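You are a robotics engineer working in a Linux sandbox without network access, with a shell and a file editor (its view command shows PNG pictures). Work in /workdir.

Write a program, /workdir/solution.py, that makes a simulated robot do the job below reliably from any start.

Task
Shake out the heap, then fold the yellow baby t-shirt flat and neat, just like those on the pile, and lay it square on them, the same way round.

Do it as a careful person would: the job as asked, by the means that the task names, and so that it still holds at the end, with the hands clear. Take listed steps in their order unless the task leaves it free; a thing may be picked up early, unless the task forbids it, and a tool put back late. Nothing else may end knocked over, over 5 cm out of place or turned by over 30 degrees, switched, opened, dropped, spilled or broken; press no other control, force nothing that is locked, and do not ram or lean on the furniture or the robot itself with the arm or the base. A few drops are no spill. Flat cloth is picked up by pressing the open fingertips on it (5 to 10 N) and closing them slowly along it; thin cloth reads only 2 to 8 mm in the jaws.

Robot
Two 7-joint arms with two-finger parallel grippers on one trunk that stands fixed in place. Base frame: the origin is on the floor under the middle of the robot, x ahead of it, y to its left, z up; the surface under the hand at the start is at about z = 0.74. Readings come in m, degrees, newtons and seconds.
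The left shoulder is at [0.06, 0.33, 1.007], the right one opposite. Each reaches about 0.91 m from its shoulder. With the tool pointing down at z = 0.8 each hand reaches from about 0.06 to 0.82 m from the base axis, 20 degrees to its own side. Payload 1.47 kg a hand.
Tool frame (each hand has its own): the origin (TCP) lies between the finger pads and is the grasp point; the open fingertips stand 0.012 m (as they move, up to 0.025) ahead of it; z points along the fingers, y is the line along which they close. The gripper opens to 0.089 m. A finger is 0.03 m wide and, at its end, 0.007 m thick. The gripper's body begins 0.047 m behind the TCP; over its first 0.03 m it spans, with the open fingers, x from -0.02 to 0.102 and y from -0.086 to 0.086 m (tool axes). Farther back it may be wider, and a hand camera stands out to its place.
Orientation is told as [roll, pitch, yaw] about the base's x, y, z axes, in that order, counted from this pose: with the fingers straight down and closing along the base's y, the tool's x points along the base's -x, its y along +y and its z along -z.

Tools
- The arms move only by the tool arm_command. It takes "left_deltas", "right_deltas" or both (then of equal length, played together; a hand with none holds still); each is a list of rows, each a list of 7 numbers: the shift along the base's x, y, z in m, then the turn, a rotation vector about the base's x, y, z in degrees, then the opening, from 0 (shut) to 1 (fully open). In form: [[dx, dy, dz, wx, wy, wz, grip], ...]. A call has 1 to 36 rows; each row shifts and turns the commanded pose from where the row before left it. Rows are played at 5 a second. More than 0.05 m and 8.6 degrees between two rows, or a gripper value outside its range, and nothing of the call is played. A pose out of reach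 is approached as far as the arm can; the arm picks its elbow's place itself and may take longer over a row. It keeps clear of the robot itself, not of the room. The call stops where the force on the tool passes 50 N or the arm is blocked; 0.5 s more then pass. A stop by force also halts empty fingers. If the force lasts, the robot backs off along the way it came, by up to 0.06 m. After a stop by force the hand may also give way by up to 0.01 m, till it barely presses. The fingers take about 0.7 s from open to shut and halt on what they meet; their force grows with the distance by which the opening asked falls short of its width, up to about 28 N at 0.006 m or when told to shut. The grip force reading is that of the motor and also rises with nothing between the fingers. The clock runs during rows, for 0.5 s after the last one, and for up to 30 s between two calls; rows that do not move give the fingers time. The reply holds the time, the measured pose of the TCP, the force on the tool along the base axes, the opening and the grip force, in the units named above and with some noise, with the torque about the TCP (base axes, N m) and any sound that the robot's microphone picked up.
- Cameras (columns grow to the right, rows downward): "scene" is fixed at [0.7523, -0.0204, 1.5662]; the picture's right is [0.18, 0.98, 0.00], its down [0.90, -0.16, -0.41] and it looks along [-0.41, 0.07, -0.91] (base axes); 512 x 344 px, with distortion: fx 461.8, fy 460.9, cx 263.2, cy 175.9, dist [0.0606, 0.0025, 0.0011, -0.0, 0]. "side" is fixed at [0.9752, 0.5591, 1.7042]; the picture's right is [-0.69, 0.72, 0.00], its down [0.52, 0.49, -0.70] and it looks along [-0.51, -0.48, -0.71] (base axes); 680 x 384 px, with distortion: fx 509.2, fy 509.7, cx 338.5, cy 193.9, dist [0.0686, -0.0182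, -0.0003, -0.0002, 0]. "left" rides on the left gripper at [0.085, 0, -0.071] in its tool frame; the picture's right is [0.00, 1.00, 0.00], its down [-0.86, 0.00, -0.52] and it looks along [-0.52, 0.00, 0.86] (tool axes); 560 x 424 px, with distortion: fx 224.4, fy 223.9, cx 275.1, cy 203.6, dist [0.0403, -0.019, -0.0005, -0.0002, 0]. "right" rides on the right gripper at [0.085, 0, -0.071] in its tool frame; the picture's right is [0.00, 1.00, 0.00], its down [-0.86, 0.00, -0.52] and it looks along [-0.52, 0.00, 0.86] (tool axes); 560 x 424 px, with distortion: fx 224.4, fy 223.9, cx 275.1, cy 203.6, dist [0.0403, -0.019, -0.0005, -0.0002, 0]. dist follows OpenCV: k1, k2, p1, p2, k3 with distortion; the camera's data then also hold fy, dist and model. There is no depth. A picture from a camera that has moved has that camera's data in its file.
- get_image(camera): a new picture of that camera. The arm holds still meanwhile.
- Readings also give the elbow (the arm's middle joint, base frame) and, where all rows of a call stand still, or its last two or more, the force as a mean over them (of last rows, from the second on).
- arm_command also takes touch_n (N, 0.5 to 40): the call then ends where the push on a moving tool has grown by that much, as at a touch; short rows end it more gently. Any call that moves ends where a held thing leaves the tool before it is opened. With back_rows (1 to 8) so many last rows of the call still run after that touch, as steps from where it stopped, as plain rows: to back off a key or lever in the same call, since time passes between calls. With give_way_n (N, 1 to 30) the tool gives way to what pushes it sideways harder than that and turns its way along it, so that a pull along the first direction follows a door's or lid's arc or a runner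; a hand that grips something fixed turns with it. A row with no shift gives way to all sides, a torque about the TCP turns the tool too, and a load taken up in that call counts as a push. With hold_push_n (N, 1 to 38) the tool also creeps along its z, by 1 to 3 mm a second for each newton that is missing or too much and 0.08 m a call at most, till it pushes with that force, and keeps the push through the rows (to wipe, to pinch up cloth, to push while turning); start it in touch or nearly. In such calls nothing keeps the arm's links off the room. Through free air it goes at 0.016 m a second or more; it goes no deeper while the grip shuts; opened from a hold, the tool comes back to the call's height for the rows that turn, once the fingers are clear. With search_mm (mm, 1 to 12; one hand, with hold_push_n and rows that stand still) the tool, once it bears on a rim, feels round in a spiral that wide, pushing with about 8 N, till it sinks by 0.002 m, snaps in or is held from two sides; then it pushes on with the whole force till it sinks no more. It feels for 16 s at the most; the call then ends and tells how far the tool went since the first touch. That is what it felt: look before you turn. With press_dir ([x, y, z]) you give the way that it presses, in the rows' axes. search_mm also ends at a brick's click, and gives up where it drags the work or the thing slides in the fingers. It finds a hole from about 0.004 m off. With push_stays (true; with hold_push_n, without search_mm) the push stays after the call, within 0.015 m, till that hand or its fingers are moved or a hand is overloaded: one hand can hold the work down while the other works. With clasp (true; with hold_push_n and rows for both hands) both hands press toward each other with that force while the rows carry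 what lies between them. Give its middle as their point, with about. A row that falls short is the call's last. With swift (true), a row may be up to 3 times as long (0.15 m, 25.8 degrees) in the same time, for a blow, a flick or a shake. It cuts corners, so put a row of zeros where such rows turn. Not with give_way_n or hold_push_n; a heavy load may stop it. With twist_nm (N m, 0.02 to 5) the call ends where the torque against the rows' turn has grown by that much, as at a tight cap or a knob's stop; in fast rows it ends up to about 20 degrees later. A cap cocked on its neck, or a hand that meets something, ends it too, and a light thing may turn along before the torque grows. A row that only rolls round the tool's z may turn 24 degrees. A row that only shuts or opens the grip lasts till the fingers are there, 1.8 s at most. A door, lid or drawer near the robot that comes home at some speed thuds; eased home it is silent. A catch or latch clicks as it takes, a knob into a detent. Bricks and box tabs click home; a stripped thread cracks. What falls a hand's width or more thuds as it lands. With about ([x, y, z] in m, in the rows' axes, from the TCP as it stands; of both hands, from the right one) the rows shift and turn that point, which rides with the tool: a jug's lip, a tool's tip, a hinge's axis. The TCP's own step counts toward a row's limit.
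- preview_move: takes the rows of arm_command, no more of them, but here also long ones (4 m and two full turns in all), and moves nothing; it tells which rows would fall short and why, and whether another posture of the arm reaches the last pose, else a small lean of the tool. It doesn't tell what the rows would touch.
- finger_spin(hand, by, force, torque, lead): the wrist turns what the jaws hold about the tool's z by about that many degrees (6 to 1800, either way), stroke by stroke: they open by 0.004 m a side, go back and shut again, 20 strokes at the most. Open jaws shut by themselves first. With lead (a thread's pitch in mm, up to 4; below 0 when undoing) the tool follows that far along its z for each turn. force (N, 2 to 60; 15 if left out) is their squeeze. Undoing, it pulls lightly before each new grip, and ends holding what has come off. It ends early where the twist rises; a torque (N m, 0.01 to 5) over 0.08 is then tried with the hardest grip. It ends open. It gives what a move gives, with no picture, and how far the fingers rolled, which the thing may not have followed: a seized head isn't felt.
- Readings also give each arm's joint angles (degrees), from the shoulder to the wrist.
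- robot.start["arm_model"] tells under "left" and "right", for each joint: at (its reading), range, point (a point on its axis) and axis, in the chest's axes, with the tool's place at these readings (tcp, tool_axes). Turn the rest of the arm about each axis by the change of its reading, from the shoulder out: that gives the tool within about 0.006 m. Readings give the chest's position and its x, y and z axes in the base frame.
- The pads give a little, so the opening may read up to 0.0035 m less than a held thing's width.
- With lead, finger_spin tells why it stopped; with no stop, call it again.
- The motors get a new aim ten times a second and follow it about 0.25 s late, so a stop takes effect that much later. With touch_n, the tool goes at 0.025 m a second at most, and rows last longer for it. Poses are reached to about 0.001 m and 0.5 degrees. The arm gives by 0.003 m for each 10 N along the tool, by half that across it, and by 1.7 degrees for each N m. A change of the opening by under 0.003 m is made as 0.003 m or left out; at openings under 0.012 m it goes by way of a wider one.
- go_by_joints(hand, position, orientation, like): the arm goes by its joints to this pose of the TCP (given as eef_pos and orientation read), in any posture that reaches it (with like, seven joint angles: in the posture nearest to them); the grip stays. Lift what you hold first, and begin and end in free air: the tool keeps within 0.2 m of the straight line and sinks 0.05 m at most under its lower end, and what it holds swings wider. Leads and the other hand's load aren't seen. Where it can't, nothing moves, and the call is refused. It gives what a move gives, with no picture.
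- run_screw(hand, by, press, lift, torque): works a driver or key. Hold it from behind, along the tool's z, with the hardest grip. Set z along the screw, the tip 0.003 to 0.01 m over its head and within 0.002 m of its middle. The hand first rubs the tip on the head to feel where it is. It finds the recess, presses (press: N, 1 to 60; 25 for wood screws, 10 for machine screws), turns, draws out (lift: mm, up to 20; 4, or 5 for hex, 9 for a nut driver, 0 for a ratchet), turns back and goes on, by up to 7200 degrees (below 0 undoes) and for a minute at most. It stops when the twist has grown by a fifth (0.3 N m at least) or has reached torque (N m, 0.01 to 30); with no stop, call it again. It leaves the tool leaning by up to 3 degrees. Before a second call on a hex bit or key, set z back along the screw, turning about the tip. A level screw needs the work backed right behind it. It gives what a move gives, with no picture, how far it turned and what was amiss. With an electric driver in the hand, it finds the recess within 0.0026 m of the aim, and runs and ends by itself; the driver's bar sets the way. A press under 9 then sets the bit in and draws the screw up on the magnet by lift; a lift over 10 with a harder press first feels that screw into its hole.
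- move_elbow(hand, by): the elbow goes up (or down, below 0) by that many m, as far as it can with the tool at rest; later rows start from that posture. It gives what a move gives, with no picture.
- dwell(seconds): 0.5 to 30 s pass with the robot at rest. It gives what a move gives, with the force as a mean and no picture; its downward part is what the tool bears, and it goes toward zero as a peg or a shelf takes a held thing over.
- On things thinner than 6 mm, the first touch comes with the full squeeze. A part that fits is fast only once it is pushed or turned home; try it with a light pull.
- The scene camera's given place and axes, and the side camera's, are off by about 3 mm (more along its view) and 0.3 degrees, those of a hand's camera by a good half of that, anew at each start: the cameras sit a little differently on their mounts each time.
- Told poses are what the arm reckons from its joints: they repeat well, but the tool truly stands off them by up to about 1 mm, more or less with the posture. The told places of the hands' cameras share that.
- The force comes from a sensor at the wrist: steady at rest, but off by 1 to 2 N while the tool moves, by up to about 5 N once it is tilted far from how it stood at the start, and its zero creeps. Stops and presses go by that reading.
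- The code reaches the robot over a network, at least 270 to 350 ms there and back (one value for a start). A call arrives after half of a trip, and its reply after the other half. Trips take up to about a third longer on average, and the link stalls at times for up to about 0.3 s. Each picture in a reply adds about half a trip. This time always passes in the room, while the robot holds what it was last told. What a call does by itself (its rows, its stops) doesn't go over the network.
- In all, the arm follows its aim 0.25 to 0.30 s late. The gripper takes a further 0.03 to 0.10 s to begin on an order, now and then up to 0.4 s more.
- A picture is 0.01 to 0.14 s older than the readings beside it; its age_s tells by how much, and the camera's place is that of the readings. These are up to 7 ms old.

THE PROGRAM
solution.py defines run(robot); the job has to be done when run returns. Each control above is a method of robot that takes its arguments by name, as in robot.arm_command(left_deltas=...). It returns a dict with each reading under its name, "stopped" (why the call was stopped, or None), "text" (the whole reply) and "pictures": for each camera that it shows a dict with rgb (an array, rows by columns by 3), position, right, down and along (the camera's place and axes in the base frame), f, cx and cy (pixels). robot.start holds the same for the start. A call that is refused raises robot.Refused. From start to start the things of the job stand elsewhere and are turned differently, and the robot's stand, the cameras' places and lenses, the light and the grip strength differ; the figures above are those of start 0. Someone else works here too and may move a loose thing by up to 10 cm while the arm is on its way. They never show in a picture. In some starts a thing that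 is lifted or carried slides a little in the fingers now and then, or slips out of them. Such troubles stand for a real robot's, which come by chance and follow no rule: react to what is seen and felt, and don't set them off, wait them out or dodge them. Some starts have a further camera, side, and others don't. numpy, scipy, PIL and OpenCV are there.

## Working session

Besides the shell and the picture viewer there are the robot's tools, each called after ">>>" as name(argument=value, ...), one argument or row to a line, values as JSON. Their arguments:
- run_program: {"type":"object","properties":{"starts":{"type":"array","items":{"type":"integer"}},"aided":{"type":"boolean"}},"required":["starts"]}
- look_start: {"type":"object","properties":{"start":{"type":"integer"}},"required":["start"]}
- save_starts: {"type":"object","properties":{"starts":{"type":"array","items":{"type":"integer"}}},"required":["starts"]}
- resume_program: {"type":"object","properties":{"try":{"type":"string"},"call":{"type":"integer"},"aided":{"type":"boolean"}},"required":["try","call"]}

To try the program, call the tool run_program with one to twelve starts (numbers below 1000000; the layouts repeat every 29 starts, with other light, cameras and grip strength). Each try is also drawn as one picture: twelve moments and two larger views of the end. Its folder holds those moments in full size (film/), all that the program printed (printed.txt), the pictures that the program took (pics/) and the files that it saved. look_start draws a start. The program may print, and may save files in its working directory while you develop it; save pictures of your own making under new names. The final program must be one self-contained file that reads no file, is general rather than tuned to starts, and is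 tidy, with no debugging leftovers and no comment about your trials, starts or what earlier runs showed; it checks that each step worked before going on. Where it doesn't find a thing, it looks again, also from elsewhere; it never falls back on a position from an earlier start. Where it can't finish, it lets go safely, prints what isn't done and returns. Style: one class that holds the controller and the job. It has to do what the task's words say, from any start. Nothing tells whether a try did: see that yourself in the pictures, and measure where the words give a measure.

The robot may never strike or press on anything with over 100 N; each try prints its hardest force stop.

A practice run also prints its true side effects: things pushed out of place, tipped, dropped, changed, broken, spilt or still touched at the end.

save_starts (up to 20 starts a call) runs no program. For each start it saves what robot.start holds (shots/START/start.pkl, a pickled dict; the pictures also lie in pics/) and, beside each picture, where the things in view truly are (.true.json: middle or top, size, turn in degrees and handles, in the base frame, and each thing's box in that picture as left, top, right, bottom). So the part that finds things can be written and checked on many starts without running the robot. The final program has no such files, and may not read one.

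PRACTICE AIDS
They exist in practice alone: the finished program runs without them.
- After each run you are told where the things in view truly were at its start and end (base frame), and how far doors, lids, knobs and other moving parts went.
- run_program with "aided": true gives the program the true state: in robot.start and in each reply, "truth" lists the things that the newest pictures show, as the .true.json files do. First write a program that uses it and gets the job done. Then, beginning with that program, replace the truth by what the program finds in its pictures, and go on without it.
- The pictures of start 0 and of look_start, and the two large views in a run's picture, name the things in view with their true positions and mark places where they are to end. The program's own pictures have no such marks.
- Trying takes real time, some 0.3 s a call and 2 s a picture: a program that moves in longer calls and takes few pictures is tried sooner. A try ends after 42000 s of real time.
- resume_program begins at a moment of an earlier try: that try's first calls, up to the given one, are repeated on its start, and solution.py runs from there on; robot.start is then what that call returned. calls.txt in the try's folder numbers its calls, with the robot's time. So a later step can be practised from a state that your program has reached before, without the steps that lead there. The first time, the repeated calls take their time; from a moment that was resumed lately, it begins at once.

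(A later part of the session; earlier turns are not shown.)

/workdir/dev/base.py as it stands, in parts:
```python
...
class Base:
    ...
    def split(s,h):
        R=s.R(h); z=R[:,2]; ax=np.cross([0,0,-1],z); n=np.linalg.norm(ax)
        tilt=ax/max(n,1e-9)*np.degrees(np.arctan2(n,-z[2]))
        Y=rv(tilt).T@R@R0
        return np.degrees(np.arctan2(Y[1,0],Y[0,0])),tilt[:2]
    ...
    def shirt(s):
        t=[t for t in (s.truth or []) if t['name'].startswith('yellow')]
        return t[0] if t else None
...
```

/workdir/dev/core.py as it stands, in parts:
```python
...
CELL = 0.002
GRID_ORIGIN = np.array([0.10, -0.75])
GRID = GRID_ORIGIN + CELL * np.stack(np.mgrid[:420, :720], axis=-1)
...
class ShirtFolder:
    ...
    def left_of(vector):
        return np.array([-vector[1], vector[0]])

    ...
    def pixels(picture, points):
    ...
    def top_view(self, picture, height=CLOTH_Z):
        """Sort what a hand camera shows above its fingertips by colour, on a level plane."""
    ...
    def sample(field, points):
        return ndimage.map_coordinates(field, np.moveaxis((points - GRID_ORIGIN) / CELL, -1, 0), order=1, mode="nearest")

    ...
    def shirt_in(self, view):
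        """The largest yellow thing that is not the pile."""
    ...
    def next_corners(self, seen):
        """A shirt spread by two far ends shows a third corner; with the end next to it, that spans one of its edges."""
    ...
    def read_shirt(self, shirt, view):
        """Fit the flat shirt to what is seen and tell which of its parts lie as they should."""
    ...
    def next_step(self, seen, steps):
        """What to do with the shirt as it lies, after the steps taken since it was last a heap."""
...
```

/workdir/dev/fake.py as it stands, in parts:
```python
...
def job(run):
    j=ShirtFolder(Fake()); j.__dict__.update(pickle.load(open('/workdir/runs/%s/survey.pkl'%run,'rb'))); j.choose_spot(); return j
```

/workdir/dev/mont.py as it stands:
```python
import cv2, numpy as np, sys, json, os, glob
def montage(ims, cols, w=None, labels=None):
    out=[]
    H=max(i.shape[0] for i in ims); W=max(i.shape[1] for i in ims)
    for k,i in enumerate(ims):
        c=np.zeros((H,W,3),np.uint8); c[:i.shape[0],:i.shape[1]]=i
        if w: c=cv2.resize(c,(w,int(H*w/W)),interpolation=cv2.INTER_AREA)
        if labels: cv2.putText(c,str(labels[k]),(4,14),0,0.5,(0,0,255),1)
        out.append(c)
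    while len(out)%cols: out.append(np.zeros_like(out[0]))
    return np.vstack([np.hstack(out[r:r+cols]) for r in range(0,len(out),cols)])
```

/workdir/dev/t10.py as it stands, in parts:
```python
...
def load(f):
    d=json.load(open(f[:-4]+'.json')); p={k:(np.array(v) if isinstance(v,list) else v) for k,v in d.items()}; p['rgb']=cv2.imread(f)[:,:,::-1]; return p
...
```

```bash
cd /workdir; sed -n 420,800p dev/core.py
```

```text
    @staticmethod
    def blobs(mask, least_area):
        labels, count = ndimage.label(mask)
        areas = np.bincount(labels.ravel())[1:] * CELL ** 2
        return [labels == index + 1 for index in np.argsort(-areas) if areas[index] >= least_area]

    @staticmethod
    def sample(field, points):
        return ndimage.map_coordinates(field, np.moveaxis((points - GRID_ORIGIN) / CELL, -1, 0), order=1, mode="nearest")

    @staticmethod
    def distance_field(mask):
        """Distance from the outline: negative inside, positive outside."""
        outside = ndimage.distance_transform_edt(~mask) - 0.5
        inside = ndimage.distance_transform_edt(mask) - 0.5
        return CELL * np.where(mask, -inside, outside)

    @staticmethod
    def along_line(corners, spacing=0.01):
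        corners = np.asarray(corners, float)
        return np.vstack([np.linspace(a, b, max(2, int(np.linalg.norm(b - a) / spacing)), endpoint=False)
                          for a, b in zip(corners, corners[1:])] + [corners[-1:]])

    def nearer_hand(self, point):
        return min(SIDE, key=lambda hand: np.linalg.norm(point - SHOULDER[hand][:2]))

    # ------------------------------------------------------------------ survey

    def find_pile(self, view):
        """The yellow thing that has a rim of wood all round it."""
        for blob in self.blobs(view["cloth"], 0.012):
            rim = ndimage.binary_dilation(blob, iterations=5) & ~blob & view["seen"]
            if view["wood"][rim].mean() > 0.4 and view["pink"][blob].any():
                return blob
        return None

    def find_print(self, view, cloth):
        """Where the pink flower is, and the way to the collar: the blue flower is on its left."""
        inner = ndimage.binary_erosion(cloth, iterations=6)
        blue = GRID[inner & (view["yellow"] < 0.15) & (view["red"] < 0.1)]
        pink = GRID[inner & view["pink"]]
        if len(blue) == 0 or len(pink) == 0:
            return None
        return np.median(pink, axis=0), self.left_of(np.median(pink, axis=0) - np.median(blue, axis=0))

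    def measure_pile(self, near):
        """Look straight down on the pile: its board, middle, heading and size."""
        for _ in range(3):
            picture = self.look(self.nearer_hand(near), near, 0.42)
            view = self.top_view(picture, TABLE_Z + 0.04)
            pile = self.find_pile(view)
            if pile is None:
                return False
            last, near = near, GRID[pile].mean(axis=0)
            if np.linalg.norm(near - last) < 0.035:
                break
        low = self.top_view(picture, TABLE_Z + 0.009)
        stacks = self.blobs(ndimage.binary_opening(low["seen"] & ~low["table"], iterations=3), 0.02)
        if not stacks:
            return False
        stack = max(stacks, key=lambda blob: (blob & pile).sum())
        self.board = cv2.boxPoints(cv2.minAreaRect(GRID[stack].astype(np.float32) * 1000)) / 1000
        flowers = self.find_print(view, pile)
        if flowers is None:
            return False
        rough = flowers[1]
        up = max((self.unit(self.board[i] - self.board[i - 1]) for i in range(4)), key=lambda d: d @ rough)
        axes = np.array([up, self.left_of(up)])
        low_ends, high_ends = np.percentile(GRID[pile] @ axes.T, [0.3, 99.7], axis=0)
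        self.pile = np.array([*((low_ends + high_ends) / 2 @ axes), self.angle(up)])
        self.pile_size = high_ends - low_ends
        return True

    def locate_board(self, picture):
        """The pile's frame in which the board's outline best parts wood from table, and how well it does."""
        view = self.top_view(picture, TABLE_Z + 0.009)
        rings = [(ndimage.gaussian_filter(view[name].astype(np.float32), 1.5), scale)
                 for name, scale in (("cloth", 0.5), ("wood", 0.95), ("table", 1.03))]
        outline = self.along_line(self.in_frame(self.pile, np.vstack([self.board, self.board[:1]])), 0.012)

        def best(frame, shifts, turns):
            shifts = np.stack(np.meshgrid(shifts, shifts), axis=-1).reshape(-1, 1, 2)
            trials = []
            for turn in turns:
                cloth, wood, table = (self.sample(field, shifts + self.on_shirt(frame + [0, 0, turn], outline * scale))
                                      for field, scale in rings)
                fit = (wood * table).mean(axis=1) * cloth.mean(axis=1)
                trials.append((fit.max(), frame + [*shifts[fit.argmax(), 0], turn]))
            return max(trials, key=lambda trial: trial[0])

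        _, frame = best(self.pile, np.arange(-0.115, 0.116, 0.005), range(-30, 31, 3))
        return best(frame, np.arange(-0.005, 0.0051, 0.001), np.arange(-3, 3.1, 0.5))

    def follow_pile(self, picture, least=0.0):
        """Take note if the board has moved since the pile was measured."""
        fit, frame = self.locate_board(picture)
        board = self.on_shirt(frame, self.in_frame(self.pile, self.board))
        if fit > 0.2 and np.linalg.norm(board - self.board, axis=1).max() > least:
            self.pile, self.board = frame, board

    def find_edges(self, views):
        """The table's straight edges, as (outward normal, offset)."""
        border, normals = [], []
        for view in views:
            top = view["table"] | ndimage.binary_dilation(view["cloth"], iterations=6) | (self.room(GRID)[1] < 0.02)
            top = ndimage.binary_opening(ndimage.binary_closing(top, iterations=2), iterations=4)
            line = top & ~ndimage.binary_erosion(top) & ndimage.binary_erosion(view["seen"], iterations=8)
            slope = np.dstack(np.gradient(ndimage.gaussian_filter(top.astype(float), 3)))[line]
            border.append(GRID[line])
            normals.append(-slope / np.linalg.norm(slope, axis=1, keepdims=True).clip(1e-9))
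        border, normals = np.vstack(border), np.vstack(normals)

        def best_line(degrees):
            normal = self.heading(degrees)
            facing = (normals @ normal > 0.95) & ((border - self.pile[:2]) @ normal > 0.08)
            offsets = np.sort(border[facing] @ normal)
            support = np.searchsorted(offsets, offsets + 0.005) - np.arange(len(offsets))
            return (support.max(), normal, offsets[support.argmax()] + 0.003) if len(offsets) else (0, normal, 0)

        lines = max(([best_line(turn + quarter) for quarter in (0, 90, 180, 270)] for turn in np.arange(-45, 45, 0.5)),
                    key=lambda four: sum(line[0] for line in four))
        self.ahead = lines[0][1]
        self.edges = [(normal, offset) for support, normal, offset in lines if support * CELL > 0.12]

    def room(self, points):
        """How far points lie from the table's edges, and from the board."""
        edge = np.min([offset - points @ normal for normal, offset in self.edges] + [np.ones(points.shape[:-1])], axis=0)
        middle = self.board.mean(axis=0)
        sides = [(self.board[i] + self.board[i - 1]) / 2 - middle for i in range(2)]
        beyond = np.stack([abs((points - middle) @ self.unit(side)) - np.linalg.norm(side) for side in sides], -1)
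        return edge, np.linalg.norm(beyond.clip(0), axis=-1) + beyond.max(axis=-1).clip(None, 0)

    def choose_spot(self):
        """The middle of the place, between the table's edge and the board, where the shirt has most room."""
        across = self.left_of(self.ahead)
        depth = max([0.52] + [0.225 - offset for normal, offset in self.edges if normal @ self.ahead < -0.9])
        spots = depth * self.ahead + np.arange(-0.3, 0.3, 0.005)[:, None] * across
        area = np.array([a * self.ahead + b * across for a in np.linspace(-0.15, 0.15, 7)
                         for b in np.linspace(-0.18, 0.18, 9)])
        edge, board = self.room(spots[:, None] + area)
        clearance = np.minimum(edge.min(axis=1) + 0.015, board.min(axis=1)).clip(None, 0.05)
        self.spot = spots[(clearance - 0.1 * abs(spots[:, 1])).argmax()]

    def survey(self):
        views = []
        for point in ([0.50, -0.15], [0.50, -0.35], [0.35, -0.15], [0.50, 0.25]):
            point = np.array(point)
            views.append(self.top_view(self.look(self.nearer_hand(point), point, 0.48)))
            pile = self.find_pile(views[-1])
            if pile is not None and self.measure_pile(GRID[pile].mean(axis=0) * 0.92 + point * 0.08):
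                break
        else:
            raise RuntimeError("the pile was not found")
        point = np.array([0.39, self.pile[1] + 0.4])
        views.append(self.top_view(self.look(self.nearer_hand(point), point, 0.48)))
        self.find_edges(views)
        self.choose_spot()

    def shirt_in(self, view):
        """The largest yellow thing that is not the pile."""
        at_pile_top = GRID + (view["eye"][:2] - GRID) * (PILE_Z - CLOTH_Z) / (view["eye"][2] - CLOTH_Z)
        loose = view["cloth"] & (self.room(GRID)[1] > -0.008) & (self.room(at_pile_top)[1] > -0.008)
        blobs = self.blobs(ndimage.binary_opening(loose, iterations=2), 0.004)
        if not blobs:
            return None
        return loose & ndimage.binary_dilation(blobs[0], iterations=4)

    def find_shirt(self):
        """Look until the whole shirt is in view; returns its mask, or None, and the view."""
        point, height = self.spot - 0.02 * self.ahead, 0.48
        elsewhere = [self.spot + shift for shift in ([0, 0.2], [0.15, 0], [-0.1, 0], [0, -0.2])]
        for attempt in range(6):
            view = self.top_view(self.look(self.nearer_hand(point), point, height))
            shirt = self.shirt_in(view)
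            if shirt is None:
                point, height = elsewhere[attempt % 4], 0.5
                continue
            if view["seen"][ndimage.binary_dilation(shirt, iterations=4)].all() or attempt >= 2:
                return shirt, view
            point, height = (GRID[shirt].min(axis=0) + GRID[shirt].max(axis=0)) / 2, min(height + 0.05, 0.52)
        return None, view

    # --------------------------------------------------------------- unfolding

    def misfit(self, field, frame, corners):
        """Signed distances of a line of the flat shirt from the outline that is seen."""
        return self.sample(field, self.on_shirt(frame, self.along_line(corners)))

    def fit_hem(self, field):
        """The frame in which the shirt's lower part best fits the outline, and the mean misfit."""
        lower = [(0.13, 0.128), HEM, (0.0, -HEM[1]), (0.13, -0.128)]
        line = self.along_line(lower)
        inner = np.array([(u, v) for u in (0.03, 0.08, 0.13) for v in (-0.1, -0.05, 0, 0.05, 0.1)])
        outer = np.array([(u, v) for u in (0.0, 0.015, 0.03, 0.05) for v in (-0.15, 0.15)])
        border = GRID[(field > -CELL) & (field < 0)][::2]
        trials = []
        for degrees in range(0, 360, 4):
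            turned = [self.on_shirt(np.array([0, 0, degrees]), points) for points in (line, inner, outer)]
            on, within, beside = [self.sample(field, border[:, None] + points) for points in turned]
            cost = sum(miss.clip(0, 0.025).mean(axis=1) for miss in (abs(on), within + 0.01, 0.01 - beside))
            trials.append((cost.min(), *border[cost.argmin()], degrees))
        frame = optimize.least_squares(lambda frame: self.misfit(field, frame, lower), min(trials)[1:],
                                       loss="soft_l1", f_scale=0.003, x_scale=[0.01, 0.01, 3]).x
        return frame, abs(self.misfit(field, frame, lower)).mean()

    def tip(self, shirt, direction):
        """A grasp on the outermost end of the cloth in a direction, and the way that end points."""
        points = GRID[shirt]
        reach = points @ direction
        end = points[reach > reach.max() - 0.003].mean(axis=0)
        distance = np.linalg.norm(points - end, axis=1)
        outwards = self.unit(end - points[distance < 0.05].mean(axis=0))
        return end - 0.02 * outwards, self.unit(outwards + direction)

    def shake(self, direction=(0, 0)):
        """Jerk the hanging cloth down and up, flapping it along a direction."""
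        jerk = np.array([*np.multiply(direction, 0.06), -0.08])
        self.move({hand: [dict(by=jerk), {}, dict(by=-jerk), {}] * 2 + [{}] for hand in self.holding}, step=0.15)

    def hang_and_trail(self, hand):
        """Shake the cloth out from one hand, then trail it over the table towards that hand's side."""
        side = self.left_of(self.ahead) * SIDE[hand]
        start = self.spot - 0.12 * side
        here = self.position(hand)
        top = np.array([*self.spot, TABLE_Z + 0.54])
        self.travel({hand: [dict(at=[*(here[:2] + self.spot) / 2, TABLE_Z + 0.25], tilt="reach"),
                            dict(at=top, tilt="reach", yaw=self.yaw_for(hand, top, side))],
                     OTHER[hand]: self.parking(OTHER[hand])[-1:]}, step=0.07)
        self.shake()
        self.move({hand: [dict(at=[*start, TABLE_Z + 0.46], tilt="reach"), {},
                          dict(at=[*(start + 0.17 * side), TABLE_Z + 0.27], tilt="reach"),
                          dict(at=[*(start + 0.35 * side), TABLE_Z + 0.15], tilt=(0, 0))]})

    def take_far_end(self, hand):
        """With the free hand, pinch the end of the cloth that trails farthest from the holding one."""
        side = self.left_of(self.ahead) * SIDE[hand]
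        for _ in range(2):
            shirt = self.shirt_in(self.top_view(self.look(hand, self.spot + 0.08 * side, 0.34, side, 4)))
            if shirt is not None:
                return self.pinch({hand: (*self.tip(shirt, side), 0.055)})
            self.move({OTHER[hand]: [dict(by=[*0.03 * side, -0.07])]})
        raise RuntimeError("the trailing cloth was not found")

    def between_hands(self, middle, height, width, across):
        """A waypoint for each hand that holds the cloth out level between them."""
        return {hand: dict(tips=np.array([*(middle + across * SIDE[hand] * width / 2), TABLE_Z + height]), tilt="reach")
                for hand in SIDE}

    def move_both(self, waypoints, **options):
        return self.move({hand: [point[hand] for point in waypoints] for hand in SIDE}, **options)

    def hold_up(self, direction, widest):
        """Lift the cloth in both hands, facing a direction, stretch it and shake it; returns how wide it is held."""
        across = self.left_of(direction) * np.sign(direction @ self.ahead)
        left, right = self.fingertips("left"), self.fingertips("right")
        width = np.clip(np.linalg.norm(left - right) - 0.02, 0.19, max(widest - 0.02, 0.19))
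        turn = (self.angle(across) - self.angle(left - right) + 180) % 360 - 180
        way = [self.between_hands((left + right)[:2] / 2 * (1 - moved) + (self.spot - 0.04 * self.ahead) * moved, height, width,
                                  self.heading(self.angle(left - right) + turned * turn))
               for moved, height, turned in ((0.5, 0.15, 0.1), (0.85, 0.30, 0.55), (1, 0.44, 1))]
        for hand in SIDE:
            now, yaw = self.pose(hand)[3], self.yaw_for(hand, way[-1][hand]["tips"], across * SIDE[hand])
            yaw -= 180 * SIDE[hand] * ((yaw - now - turn) * SIDE[hand] > 120)
            way[1][hand]["yaw"], way[2][hand]["yaw"] = now + 0.55 * (yaw - now), yaw
        self.move_both(way, step=0.06)
        stretch = np.clip((widest - width) / 2 + 0.003, 0.002, 0.11)
        self.move({hand: [dict(by=[*(across * SIDE[hand] * stretch), 0])] for hand in SIDE}, touch_n=1.8)
        self.move({hand: [dict(by=[*(across * SIDE[hand] * -0.003), 0])] for hand in SIDE})
        self.shake(direction)
        return np.linalg.norm(self.fingertips("left") - self.fingertips("right"))

    def draw_out(self, width, drop, end, direction):
        """Lower the hanging cloth and draw it out flat along a direction, the hands ending at a point."""
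        across = self.left_of(direction) * np.sign(direction @ self.ahead)
        turn = self.angle(across) - self.angle(self.fingertips("left") - self.fingertips("right"))
        start = end - direction * (drop + 0.02)
        way = [self.between_hands(start, drop + 0.025, width, across), {hand: {} for hand in SIDE},
               self.between_hands(start + direction * 0.5 * drop, 0.5 * drop, width, across),
               self.between_hands(end - direction * 0.04, 0.03, width, across),
               self.between_hands(end, 0.014, width, across)]
        for hand in SIDE:
            way[0][hand]["yaw"] = self.pose(hand)[3] + turn
            way[-2][hand]["tilt"] = way[-1][hand]["tilt"] = self.slanted(hand, way[-1][hand]["tips"], direction, 30)
        self.move_both(way)
        self.release(SIDE, 0.03, 0.015 * direction)

    def spread(self, widest=0.45):
        """Shake out what both hands hold and lay it down: a long span across the table, a short edge far and to the left."""
        width = self.hold_up(-self.ahead, widest)
        if width > 0.30:
            self.draw_out(width, 0.25, self.spot - 0.13 * self.ahead, -self.ahead)
        else:
            direction = self.heading(self.angle(self.ahead) + np.clip(30 - 80 * self.spot[1], 15, 35))
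            self.draw_out(width, 0.32, self.spot - 0.03 * self.ahead + 0.15 * direction, direction)
        return width

    def pair(self, first, second):
        """Give each of two grasps to the hand on its side."""
        if (first[0] - second[0]) @ self.left_of(self.ahead) < 0:
            first, second = second, first
        return {"left": first, "right": second}

    def pick_up(self, shirt, turn):
        """Pinch an outer end of the heap; if none shows beside the board, the shirt lies on the pile."""
        if shirt is None:
            self.pinch({"right": (self.pile[:2] + 0.03 * self.heading(turn), self.ahead, 0.055)}, PILE_Z + 0.02)
            hand = "right"
        else:
            points = GRID[shirt]
            outermost = points[np.linalg.norm(points - points.mean(axis=0), axis=1).argmax()]
            tips = [self.tip(shirt, self.heading(self.angle(outermost - points.mean(axis=0)) + turn + more))
                    for more in range(0, 360, 45)]
            point, outwards = max(tips, key=lambda tip: min(*self.room(tip[0]), 0.035))
            hand = self.nearer_hand(point)
            self.pinch({hand: (point, outwards, 0.055)})
        self.move({hand: [dict(by=[0, 0, 0.12], tilt="reach")]})

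    def shake_out(self):
        """From one hand's hold anywhere, get hold of two far ends of the shirt."""
        hand, = self.holding
        self.hang_and_trail(hand)
        self.take_far_end(OTHER[hand])
        self.release([hand], 0.07)
        self.hang_and_trail(OTHER[hand])
        self.take_far_end(hand)

    def next_corners(self, seen):
        """A shirt spread by two far ends shows a third corner; with the end next to it, that spans one of its edges."""
        shirt, across = seen["shirt"], self.left_of(self.ahead)
        ends = [self.tip(shirt, self.unit(across * side - 0.4 * self.ahead)) for side in (1, -1)]
        rim = GRID[shirt & ~ndimage.binary_erosion(shirt)]
        bluntness = self.sample(ndimage.gaussian_filter(shirt.astype(float), 0.018 / CELL), rim)
        corner = rim[(rim @ self.ahead - 0.25 * bluntness.clip(0.28)).argmax()]
        points = GRID[shirt]
        outwards = self.unit(corner - points[np.linalg.norm(points - corner, axis=1) < 0.04].mean(axis=0))

        def unlikeness(end):
            edge = self.along_line([corner, end[0]])
            return abs(self.sample(seen["field"], edge)).mean() + 0.1 * abs(np.linalg.norm(end[0] - corner) - 0.23)

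        ends = [end for end in ends if np.linalg.norm(end[0] - corner) > 0.16] or ends
        return self.pair((corner - 0.016 * outwards, outwards, 0.045), (*min(ends, key=unlikeness), 0.05))

    def hem_corners(self, frame):
        across = self.left_of(self.heading(frame[2]))
        return self.pair(*[(self.on_shirt(frame, (0.014, 0.108 * side)), across * side, 0.045) for side in (1, -1)])

    def pinch_side(self, seen, side):
        """Pinch the hem corner and the cuff of one side; returns the shirt coordinates of what each hand holds."""
        up = self.heading(seen["frame"][2])
        points = self.in_frame(seen["frame"], GRID[seen["shirt"]]) * [1, side]
        sleeve, hem = points[points[:, 0] > CUFF_LOW[0] + 0.02], points[abs(points[:, 0] - 0.02) < 0.012]
        if len(sleeve) == 0 or len(hem) == 0:
            raise RuntimeError("the shirt has shifted")
        cuff = sleeve[sleeve[:, 1] > sleeve[:, 1].max() - 0.02]
        edges = {"left": (0.02, hem[:, 1].max() - 0.007, -up, 0.036),
                 "right": (cuff[:, 0].mean(), cuff[:, 1].max() - 0.012, up, 0.045)}
        self.pinch({hand: (self.on_shirt(seen["frame"], (u, v * side)), camera_side, gap)
                    for hand, (u, v, camera_side, gap) in edges.items()}, drift=-side * self.left_of(up))
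        return {hand: np.array([u, v - gap / 2]) for hand, (u, v, _, gap) in edges.items()}

    def lay_across(self, seen):
        """Hang the shirt from one side, which opens the other sleeve, and lay it with its collar to the right.
        The side is chosen so that it comes to lie face down, unless that side's sleeve is tucked away."""
        side = 1 if seen["print_up"] else -1
        held = self.pinch_side(seen, side if seen["sleeves"][side] > SLEEVE_OUT else -side)
        held["right"][0] = max(held["right"][0], 0.24)
        heading = self.angle(self.ahead) - 95
        middle = self.spot + 0.005 * self.ahead - [0, np.clip(0.3 * (self.spot[1] - 0.1), 0, 0.03)]
        frame = np.array([*(middle - self.heading(heading) * MIDDLE[0]), heading])
        hem, cuff = (self.on_shirt(frame, held[hand] * [1, -1]) for hand in SIDE)
        direction = self.left_of(self.unit(hem - cuff))
        self.draw_out(self.hold_up(direction, np.linalg.norm(cuff - hem)), 0.18 + held["right"][1], (hem + cuff) / 2, direction)

    def read_shirt(self, shirt, view):
        """Fit the flat shirt to what is seen and tell which of its parts lie as they should."""
        field = self.distance_field(shirt)
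        frame, hem = self.fit_hem(field)
        top = [SEAM_TOP, COLLAR, NAPE]
        neck = np.mean([abs(self.misfit(field, frame, np.array(top) * [1, side])).mean() for side in (1, -1)])
```

```bash
cd /workdir; sed -n 800,1300p dev/core.py
```

```text
        neck = np.mean([abs(self.misfit(field, frame, np.array(top) * [1, side])).mean() for side in (1, -1)])
        points = self.in_frame(frame, GRID[shirt])
        sleeves = {side: (side * points[points[:, 0] > CUFF_LOW[0], 1]).max(initial=0) for side in (1, -1)}
        return dict(frame=frame, hem=hem, neck=neck, sleeves=sleeves, field=field, shirt=shirt,
                    print_up=(view["pink"] & shirt).sum() * CELL ** 2 > 6e-5)

    def next_step(self, seen, steps):
        """What to do with the shirt as it lies, after the steps taken since it was last a heap."""
        heading = (seen["frame"][2] - self.angle(self.ahead)) % 360
        smooth = seen["hem"] < 0.0035 and seen["neck"] < 0.008
        if smooth and min(seen["sleeves"].values()) > SLEEVE_OUT and not seen["print_up"] and abs(heading - 265) < 16:
            return "fold"
        if seen["hem"] < 0.0045 and seen["neck"] < 0.012 and 165 < heading < 320 and steps[-3:] != ["side"] * 3:
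            return "side"
        if seen["hem"] < 0.006 and steps[-2:] != ["hem"] * 2 and steps.count("hem") < 4:
            return "hem"
        return "corners" if steps[-1:] == ["ends"] and steps.count("corners") < 2 else "heap"

    def lay_flat(self):
        """Work on the shirt until it lies flat and face down, its collar to the right; returns its reading."""
        steps = []
        for attempt in range(40):
            if self.state["time"] > TIME_LIMIT:
                break
            shirt, view = self.find_shirt()
            if shirt is None and not self.carried:
                raise RuntimeError("the shirt was not found")
            seen = None if shirt is None else self.read_shirt(shirt, view)
            step = "heap" if shirt is None else self.next_step(seen, steps)
            steps.append(step)
            try:
                if step == "fold":
                    return seen
                if step == "side":
                    self.lay_across(seen)
                elif step == "hem":
                    self.pinch(self.hem_corners(seen["frame"]))
                    self.spread(0.29)
                else:
                    if step == "corners":
                        self.pinch(self.next_corners(seen))
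                    else:
                        steps = []
                        self.pick_up(shirt, 70 * attempt)
                        self.shake_out()
                    if self.spread() > 0.30:
                        steps.append("ends")
            except RuntimeError as mishap:
                self.let_go(mishap)
        raise RuntimeError("the shirt could not be laid flat")

    def let_go(self, reason):
        """After a mishap: put whatever is still held down on the free part of the table, and clear the hands."""
        print("Starting over:", reason)
        held = [hand for hand in self.holding if self.state[hand + "_finger_gap"] > HELD_GAP and self.position(hand)[2] > 0.80]
        keeper = min(held, key=lambda hand: np.linalg.norm(self.position(hand)[:2] - self.spot), default=None)
        self.holding = set()
        for hand in SIDE:
            with contextlib.suppress(RuntimeError, self.robot.Refused):
                if hand != keeper:
                    self.move({hand: [dict(grip=0.5, rows=3), dict(by=[0, 0, 0.07 * (self.position(hand)[2] < 0.95)])]})
        with contextlib.suppress(RuntimeError, self.robot.Refused):
            if keeper:
                self.holding = {keeper}
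                self.travel({keeper: [dict(at=[*self.spot, TABLE_Z + 0.42], tilt="reach")], OTHER[keeper]: self.parking(OTHER[keeper])})
                self.move({keeper: [dict(at=[*self.spot, TABLE_Z + 0.10], tilt="reach")]})
                self.release([keeper], 0.06)
        self.holding = set()

    # ----------------------------------------------------------------- folding

    def swing_over(self, landings, top, slant):
        """Carry pinched edges in an arc to their landing points."""
        ways = {}
        for hand, landing in landings.items():
            start, first_tilt = self.fingertips(hand), self.pose(hand)[4:6]
            travel = landing - start[:2]
            end = np.array([*landing, top])
            tilt = self.slanted(hand, end, travel, slant)
            ways[hand] = []
            for share in np.linspace(0, 1, 9)[1:]:
                tips = start + (end - start) * (1 - np.cos(np.pi * share)) / 2
                tips[2] += max(0.4 * np.linalg.norm(travel), 0.02) * np.sin(np.pi * share)
                ways[hand].append(dict(tips=tips, tilt=first_tilt + (tilt - first_tilt) * share))
        self.move(ways, step=0.03)

    def fold_side(self, seen, side, line):
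        """Fold one side and its sleeve in over the back, at a distance from the shirt's middle.
        The sleeve is held on to, and drawn in further, until the fold is seen to lie on its line."""
        frame, held = seen["frame"], self.pinch_side(seen, side)
        inwards = -side * self.left_of(self.heading(frame[2]))
        lines = {"left": line - 0.001, "right": line + 0.008}
        self.swing_over({hand: self.on_shirt(frame, (u, (2 * lines[hand] - v) * side)) for hand, (u, v) in held.items()},
                        CLOTH_Z + 0.012, 45)
        self.release(["left"], 0.025, 0.02 * inwards)
        for _ in range(2):
            view = self.top_view(self.look("left", self.on_shirt(frame, (0.10, 0.11 * side)), 0.30), TABLE_Z + 0.006)
            points = self.in_frame(frame, GRID[view["cloth"] & (self.room(GRID)[1] > 0)]) * [1, side]
            excess = np.median(self.side_edges(points[points[:, 1] < 0.2], 0.20, 0.285)[1]) - line
            if excess < 0.004:
                break
            pull = inwards * min(excess, 0.025)
            self.move({"right": [dict(by=[*pull, 0.008], rows=2), dict(by=[*pull, -0.008], rows=2)]})
        self.release(["right"], 0.025, 0.02 * inwards)

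    def fold_in_half(self, frame, hem_middle, top_middle, width):
        """Fold the hem up to the shoulders, a hand on each of its corners."""
        up, heading, width = self.heading(frame[2]), frame[2] + 180, max(width - 0.032, 0.12)
        start, landing = self.on_shirt(frame, [(0.02, hem_middle), (0.3, top_middle)])
        plans = []
        for near in SIDE:
            grasps = self.edge_grasps(start - 0.014 * up, up, width, 0.04, near)
            arc = [self.hold_edge(start + (landing - start) * (1 - np.cos(np.pi * share)) / 2,
                                  CLOTH_Z + 0.018 * share + 0.11 * np.sin(np.pi * share), heading, 35 * share, width, near)
                   for share in np.linspace(0, 1, 9)[1:]]
            plans.append((self.plan_pinch(grasps, either_way=False)[0] + arc[-1][1], grasps, [point for point, _ in arc]))
        _, grasps, arc = min(plans, key=lambda plan: plan[0])
        self.pinch(grasps, CLOTH_Z + 0.004, up, either_way=False)
        self.move_both(arc, step=0.03)
        self.release(SIDE, 0.025, 0.015 * up)

    def look_at_fold(self, frame, middle, height):
        """The cloth as it lies after a fold: its mask, and its points in shirt coordinates."""
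        near = self.on_shirt(frame, (middle, 0))
        shirt = self.shirt_in(self.top_view(self.look(self.nearer_hand(near), near, 0.38), TABLE_Z + height))
        if shirt is None:
            raise RuntimeError("the shirt is not where it was folded")
        return shirt, self.in_frame(frame, GRID[shirt])

    @staticmethod
    def side_edges(points, first, last):
        """Where the right and the left edge lie, at places along the shirt."""
        slices = [points[abs(points[:, 0] - u) < 0.004, 1] for u in np.arange(first, last, 0.01)]
        if min(map(len, slices)) == 0:
            raise RuntimeError("the shirt has bunched up")
        return np.array([(v.min(), v.max()) for v in slices]).T

    def fold(self, seen):
        """Fold the sides in and the hem up; returns the folded edge's middle, the way to the collar and the width."""
        frame, line = seen["frame"], 0.081
        for side in (-1, 1):
            self.fold_side(seen, side, line)
            seen["shirt"], points = self.look_at_fold(frame, MIDDLE[0], 0.006)
            right, left = self.side_edges(points, 0.025, 0.285)
            if abs((left if side > 0 else -right) - 0.081).max() > 0.022:
                raise RuntimeError("a side is not folded straight")
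            line = np.clip(0.162 + np.median(right), 0.076, 0.086)
        if abs(left - right - PACKET[1]).max() > 0.024:
            raise RuntimeError("the shirt is not folded to its width")
        self.fold_in_half(frame, (left[0] + right[0]) / 2, (left[-1] + right[-1]) / 2, left[0] - right[0])
        _, points = self.look_at_fold(frame, 0.245, 0.012)
        low, high = np.percentile(points, [0.5, 99.5], axis=0)
        if abs(high - low - PACKET).max() > 0.024 or len(points) * CELL ** 2 < 0.8 * np.prod(high - low):
            raise RuntimeError("the folded shirt is not square")
        right, left = np.median(self.side_edges(points, low[0] + 0.02, low[0] + 0.05), axis=1) + [0.015, -0.015]
        corners = self.on_shirt(frame, [(points[abs(points[:, 1] - v) < 0.006, 0].min(), v) for v in (right, left)])
        return corners.mean(axis=0), self.left_of(self.unit(corners[0] - corners[1])), left - right

    # ---------------------------------------------------------------- stacking

    def hold_edge(self, middle, height, heading, slant, width, near="left"):
        """A waypoint with the hands on the corners of a short edge, and how awkward it is. The fingers slant
        towards the heading as nearly as reach allows; the near hand leans away to leave room for the other."""
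        way = self.heading(heading)
        across = self.left_of(way)
        lean, roll = np.meshgrid(np.arange(-12, 58, 3), np.arange(-60, 71, 2), indexing="ij")
        forwards, sideways = np.cos(np.radians(lean)) * np.sin(np.radians(roll)), np.sin(np.radians(lean))
        along = np.dstack([forwards[..., None] * way - sideways[..., None] * across, -np.sqrt(1 - forwards ** 2 - sideways ** 2)])
        tips, cost = {}, {}
        for hand, side in ((near, 1), (OTHER[near], -1)):
            tips[hand] = np.array([*(middle + across * side * width / 2), height])
            beyond_reach = (self.stretch(hand, tips[hand], along) - 0.635).clip(0)
            cost[hand] = (roll - slant) ** 2 + 0.7 * lean ** 2 + 1e6 * beyond_reach
        both = cost[near].min(axis=1)[:, None] + cost[OTHER[near]].min(axis=1) + 1e9 * (lean[:, :1] < lean[:, 0] + 30)
        rows = np.unravel_index(both.argmin(), both.shape)
        return {hand: self.aim(hand, tips[hand], along[row, cost[hand][row].argmin()], -across)
                for hand, row in zip(tips, rows)}, both.min()

    def edge_grasps(self, middle, up, width, gap, near="left"):
        """Grasps on the two corners of an edge that runs across the shirt."""
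        far = self.left_of(up)
        return {near: (middle - far * width / 2, far, gap), OTHER[near]: (middle + far * width / 2, far, gap)}

    def over_pile(self):
        """The places (middle, height, heading, slant) of the folded edge that draw the hanging packet onto the pile."""
        way = self.heading(self.pile[2])
        end = self.pile[:2] - 0.056 * way
        slant = np.interp(end[0], [0.32, 0.46], [15, 40])
        return [(end + ahead * way, PILE_Z + height, self.pile[2], slant * share)
                for ahead, height, share in ((0.15, 0.19, 0), (0.15, 0.155, 0), (0.11, 0.12, 0.2), (0.06, 0.07, 0.5),
                                             (0.02, 0.035, 0.9), (0, 0.02, 1))]

    def carry_to_pile(self, fold, up, width):
        """Pinch the corners of the folded edge, let the packet hang, and draw it face up onto the pile."""
        self.follow_pile(self.look("right", self.pile[:2], 0.42))
        heading = self.pile[2] + (self.angle(-up) - self.pile[2] + 180) % 360 - 180
        width = max(width, 0.12)
        self.pinch(self.edge_grasps(fold + 0.012 * up, up, width, 0.05), CLOTH_Z + 0.008, 0.5 * up, either_way=False)
        self.carried = True
        over, height = self.over_pile()[0][:2]
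        way = [(fold + ahead * up, TABLE_Z + rise, heading - turn, 0)
               for ahead, rise, turn in ((0.05, 0.09, 3), (0.11, 0.16, 12), (0.14, 0.23, 30))]
        way += [(way[-1][0] * (1 - share) + over * share, height, np.interp(share, [0, 0.7], [heading - 30, self.pile[2]]), 0)
                for share in np.linspace(0, 1, 7)[1:]]
        self.move_both([self.hold_edge(*place, width)[0] for place in way], step=0.03)
        self.follow_pile(self.picture("right"), 0.015)
        self.move_both([self.hold_edge(*place, width)[0] for place in self.over_pile()], step=0.02)
        self.release(SIDE, 0.03, -0.03 * self.heading(self.pile[2]))

    def check_stack(self):
        """The shirt's outline keeps to the pile's, and its print lies as it should."""
        picture = self.look("right", self.pile[:2], 0.42)
        self.follow_pile(picture)
        view = self.top_view(picture, PILE_Z + 0.01)
        on_board = self.room(GRID)[1] < 0
        stack = max(self.blobs(view["cloth"], 0.01), key=lambda blob: (blob & on_board).sum(), default=None)
        flowers = None if stack is None else self.find_print(view, stack)
        if flowers is None:
            raise RuntimeError("the shirt's front does not show on the pile")
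        points, pink = self.in_frame(self.pile, GRID[stack]), self.in_frame(self.pile, flowers[0])
        beyond = abs(np.percentile(points, [0.3, 99.7], axis=0)) - PACKET / 2
        self.verdict = beyond, pink, self.angle(flowers[1]) - self.pile[2]
        if beyond.max() > 0.022:
            raise RuntimeError("the shirt does not lie square on the pile")

    # --------------------------------------------------------------------- job

    def run(self):
        undone = "the shirt is not shaken out, folded or on the pile"
        while self.state["time"] < TIME_LIMIT and undone:
            try:
                if not self.edges:
                    self.survey()
                self.carry_to_pile(*self.fold(self.lay_flat()))
                self.check_stack()
                undone = None
            except (RuntimeError, self.robot.Refused) as mishap:
                self.let_go(mishap)
        self.travel({hand: self.parking(hand) for hand in SIDE})
        print("Not done: " + undone if undone else "The shirt lies folded on the pile.")
```

```bash
cd /workdir; cat dev/t12.py; cat dev/t10.py; cat dev/fake.py; cat dev/show.py; nproc; free -g
```

```text
from t10 import *
ims=[]
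for n in (6,7,8,11,12,14,15,16,19,24):
    j=job('020_start%d'%n); last=None; seenall=[]
    for f in sorted(glob.glob('/workdir/runs/020_start%d/pics/*t.png'%n))[5:]:
        p=load(f)
        if p['position'][2]<1.15: continue
        v=j.top_view(p); sh=j.shirt_in(v)
        if sh is None or sh.sum()*4e-6<0.025: continue
        k=int(f.split('/')[-1].split('_')[0])
        if seenall and k-seenall[-1][0]<6: seenall.pop()
        seenall.append((k,p,v,sh))
    for k,p,v,sh in seenall:
        r=j.read_shirt(sh,v); st=j.next_step(r,['ends'])
        u,w=j.pixels(p,np.dstack([GRID,np.full(GRID.shape[:2],0.744)])); im=cv2.remap(np.ascontiguousarray(p['rgb'][:,:,::-1]),u.astype('f4'),w.astype('f4'),1)
        px=lambda q:tuple(int(x) for x in ((q-GRID_ORIGIN)/CELL)[::-1])
        got=[]
        def pinch(g,top=CLOTH_Z,drift=0,either_way=True):
            got.append(g); return ShirtFolder.pinch(j,g,top,np.zeros(2),either_way)
        j.pinch=pinch; j.robot.verbose=False; j.holding=set(); j.change_posture=lambda *a:None; j.picture=lambda h:p
        j.look(j.nearer_hand(j.spot),j.spot,0.48); err=''
        try:
            if st=='corners': j.pinch(j.next_corners(r)); j.spread(0.24)
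            elif st=='hem': j.pinch(j.hem_corners(r['frame'])); j.spread(0.24)
            elif st=='side': j.lay_across(r)
            elif st=='fold':
                j.fold_side(r,-1,.081); j.look('left',j.spot,.38); j.fold_side(r,1,.081); j.look('right',j.spot,.38); j.fold_in_half(r['frame'],0,0,.158)
        except RuntimeError as e:
            import traceback; err=str(e); print(n,k,st,e,[f.name for f in traceback.extract_tb(e.__traceback__)])
        c=j.plan_pinch(got[0])[0]
        for h,g in got[0].items(): cv2.line(im,px(g[0]+j.left_of(g[1])*g[2]/2),px(g[0]-j.left_of(g[1])*g[2]/2),(0,0,255) if h=='right' else (255,0,0),2)
        a,b=px(j.spot); im=im[b-115:b+115,a-115:a+115][::-1,::-1].copy()
        cv2.putText(im,'%d %s c%.0f %.0f %.0f %s'%(n,st,c,r['sleeves'][1]*1e3,r['sleeves'][-1]*1e3,'ERR'*bool(err)),(2,14),0,0.45,(0,0,255),1); ims.append(im)
ims+=[ims[0]*0]*(-len(ims)%8)
cv2.imwrite('/workdir/viz/a.jpg',np.vstack([np.hstack(ims[i:i+8]) for i in range(0,len(ims),8)]),[1,88])
from fake import *
import json,glob,time
def load(f):
    d=json.load(open(f[:-4]+'.json')); p={k:(np.array(v) if isinstance(v,list) else v) for k,v in d.items()}; p['rgb']=cv2.imread(f)[:,:,::-1]; return p
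if __name__=='__main__':
  for run,ref in (('019_start22','009_start22'),('016_start9','009_start9')):
    j=job(ref)
    for f in sorted(glob.glob('/workdir/runs/%s/pics/*right.png'%run))[-4:]:
        p=load(f); t=time.time(); fit,fr=j.locate_board(p); print(f[-13:],round(fit,2),(fr-j.pile).round(3),round(time.time()-t,1))
    p=load(sorted(glob.glob('/workdir/runs/%s/pics/*right.png'%run))[-2]); j.look=lambda *a:p
    try: j.check_stack()
    except RuntimeError as e: print(e)
    print(j.verdict,j.pile,np.linalg.norm(np.diff(j.board,axis=0),axis=1))
# dry run of the motion code against a fake robot, to catch slips of the pen
import sys,pickle,numpy as np,os
os.makedirs('/tmp/fake_start1',exist_ok=True); os.chdir('/tmp/fake_start1')
sys.path.insert(0,'/workdir/dev')
from core import *
class Fake:
    class Refused(Exception): pass
    def __init__(s):
        s.start=pickle.load(open('/workdir/shots/1/start.pkl','rb')); s.st={k:v for k,v in s.start.items() if k!='pictures'}; s.st['stopped']=None; s.st['text']=''; s.worst=0
    def arm_command(s,**k):
        lim=(0.15,25.8) if k.get('swift') else (0.05,8.6)
        for h in SIDE:
            for r in k.get(h+'_deltas',[]):
                assert np.linalg.norm(r[:3])<=lim[0] and np.linalg.norm(r[3:6])<=lim[1],r
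                s.st[h+'_eef_pos']=np.add(s.st[h+'_eef_pos'],r[:3])
                s.st[h+'_orientation']=(Rotation.from_rotvec(r[3:6],degrees=True)*Rotation.from_euler('xyz',s.st[h+'_orientation'],degrees=True)).as_euler('xyz',degrees=True)
                s.st[h+'_finger_gap']=max(0.004,r[6]*FULL_GAP)
        if s.verbose: print(*['%s %s %s'%(h[0],np.round(s.st[h+'_eef_pos'],3),np.round(s.st[h+'_orientation'])) for h in SIDE if h+'_deltas' in k],len(k.get('left_deltas',k.get('right_deltas'))))
        return dict(s.st)
    verbose=True
def job(run):
    j=ShirtFolder(Fake()); j.__dict__.update(pickle.load(open('/workdir/runs/%s/survey.pkl'%run,'rb'))); j.choose_spot(); return j
import sys; sys.path.insert(0,'/workdir/dev')
from mont import *
# show.py run cols width pattern...
run=sys.argv[1]; cols=int(sys.argv[2]); w=int(sys.argv[3])
fs=[]
for r in run.split(','):
  for d in sorted(glob.glob(f'/workdir/runs/{r}')):
    for pat in sys.argv[4:] or ['pics/*']:
        fs+=[f for f in sorted(glob.glob(f'{d}/{pat}')) if f[-4:] in('.png','.jpg') and '/000_' not in f]
cv2.imwrite('/workdir/viz/a.jpg',montage([cv2.imread(f) for f in fs],cols,w or None,[f.split('/')[3].split('start')[-1]+' '+os.path.basename(f)[:-4] for f in fs]),[1,88])
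print(len(fs))
2
               total        used        free      shared  buff/cache   available
Mem:               3           0           3           0           0           3
Swap:              0           0           0
```

```bash
cd /workdir/dev; cat > t13.py <<'E'
from t10 import *
ims=[]; cases=[]
for n in (4,6,7,8,10,11,12,14,15,16,19,24):
    try: j=job('020_start%d'%n)
    except Exception as e: continue
    seenall=[]
    for f in sorted(glob.glob('/workdir/runs/020_start%d/pics/*t.png'%n))[5:]:
        p=load(f)
        if p['position'][2]<1.15: continue
        v=j.top_view(p); sh=j.shirt_in(v)
        if sh is None or sh.sum()*4e-6<0.025: continue
        k=int(f.split('/')[-1].split('_')[0])
        if seenall and k-seenall[-1][0]<6: seenall.pop()
        seenall.append((k,p,v,sh))
    for k,p,v,sh in seenall:
        r=j.read_shirt(sh,v); st=j.next_step(r,['ends'])
        if st!='corners': continue
        u,w=j.pixels(p,np.dstack([GRID,np.full(GRID.shape[:2],0.744)])); im=cv2.remap(np.ascontiguousarray(p['rgb'][:,:,::-1]),u.astype('f4'),w.astype('f4'),1)
        cases.append((n,k,r,im))
pickle.dump(cases,open('/tmp/cases.pkl','wb'))
E
python3 t13.py; cat > t14.py <<'E'
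from t10 import *
ims=[]
for n,k,r,im in pickle.load(open('/tmp/cases.pkl','rb')):
    j=job('020_start%d'%n); shirt=r['shirt']
    im=cv2.resize(im,None,fx=1.5,fy=1.5)
    px=lambda q:tuple(int(x) for x in (1.5*(q-GRID_ORIGIN)/CELL)[::-1])
    rim = GRID[shirt & ~ndimage.binary_erosion(shirt)]
    bl = j.sample(ndimage.gaussian_filter(shirt.astype(float), 0.018 / CELL), rim)
    for wgt,c,rad in((0.25,(0,0,255),4),(0.4,(0,160,0),7),(0.6,(255,0,0),10)):
        cv2.circle(im,px(rim[(rim @ j.ahead - wgt * bl.clip(0.28)).argmax()]),rad,c,1)
    for h,g in j.next_corners(r).items(): cv2.line(im,px(g[0]+j.left_of(g[1])*g[2]/2),px(g[0]-j.left_of(g[1])*g[2]/2),(0,0,0),1)
    a,b=px(j.spot); im=im[b-150:b+150,a-190:a+190][::-1,::-1].copy()
    cv2.putText(im,'%d %d'%(n,k),(2,14),0,0.45,(0,0,255),1); ims.append(im)
ims+=[ims[0]*0]*(-len(ims)%5)
cv2.imwrite('/workdir/viz/a.jpg',np.vstack([np.hstack(ims[i:i+5]) for i in range(0,len(ims),5)]),[1,88])
E
python3 t14.py
```

```text
(no output)
```

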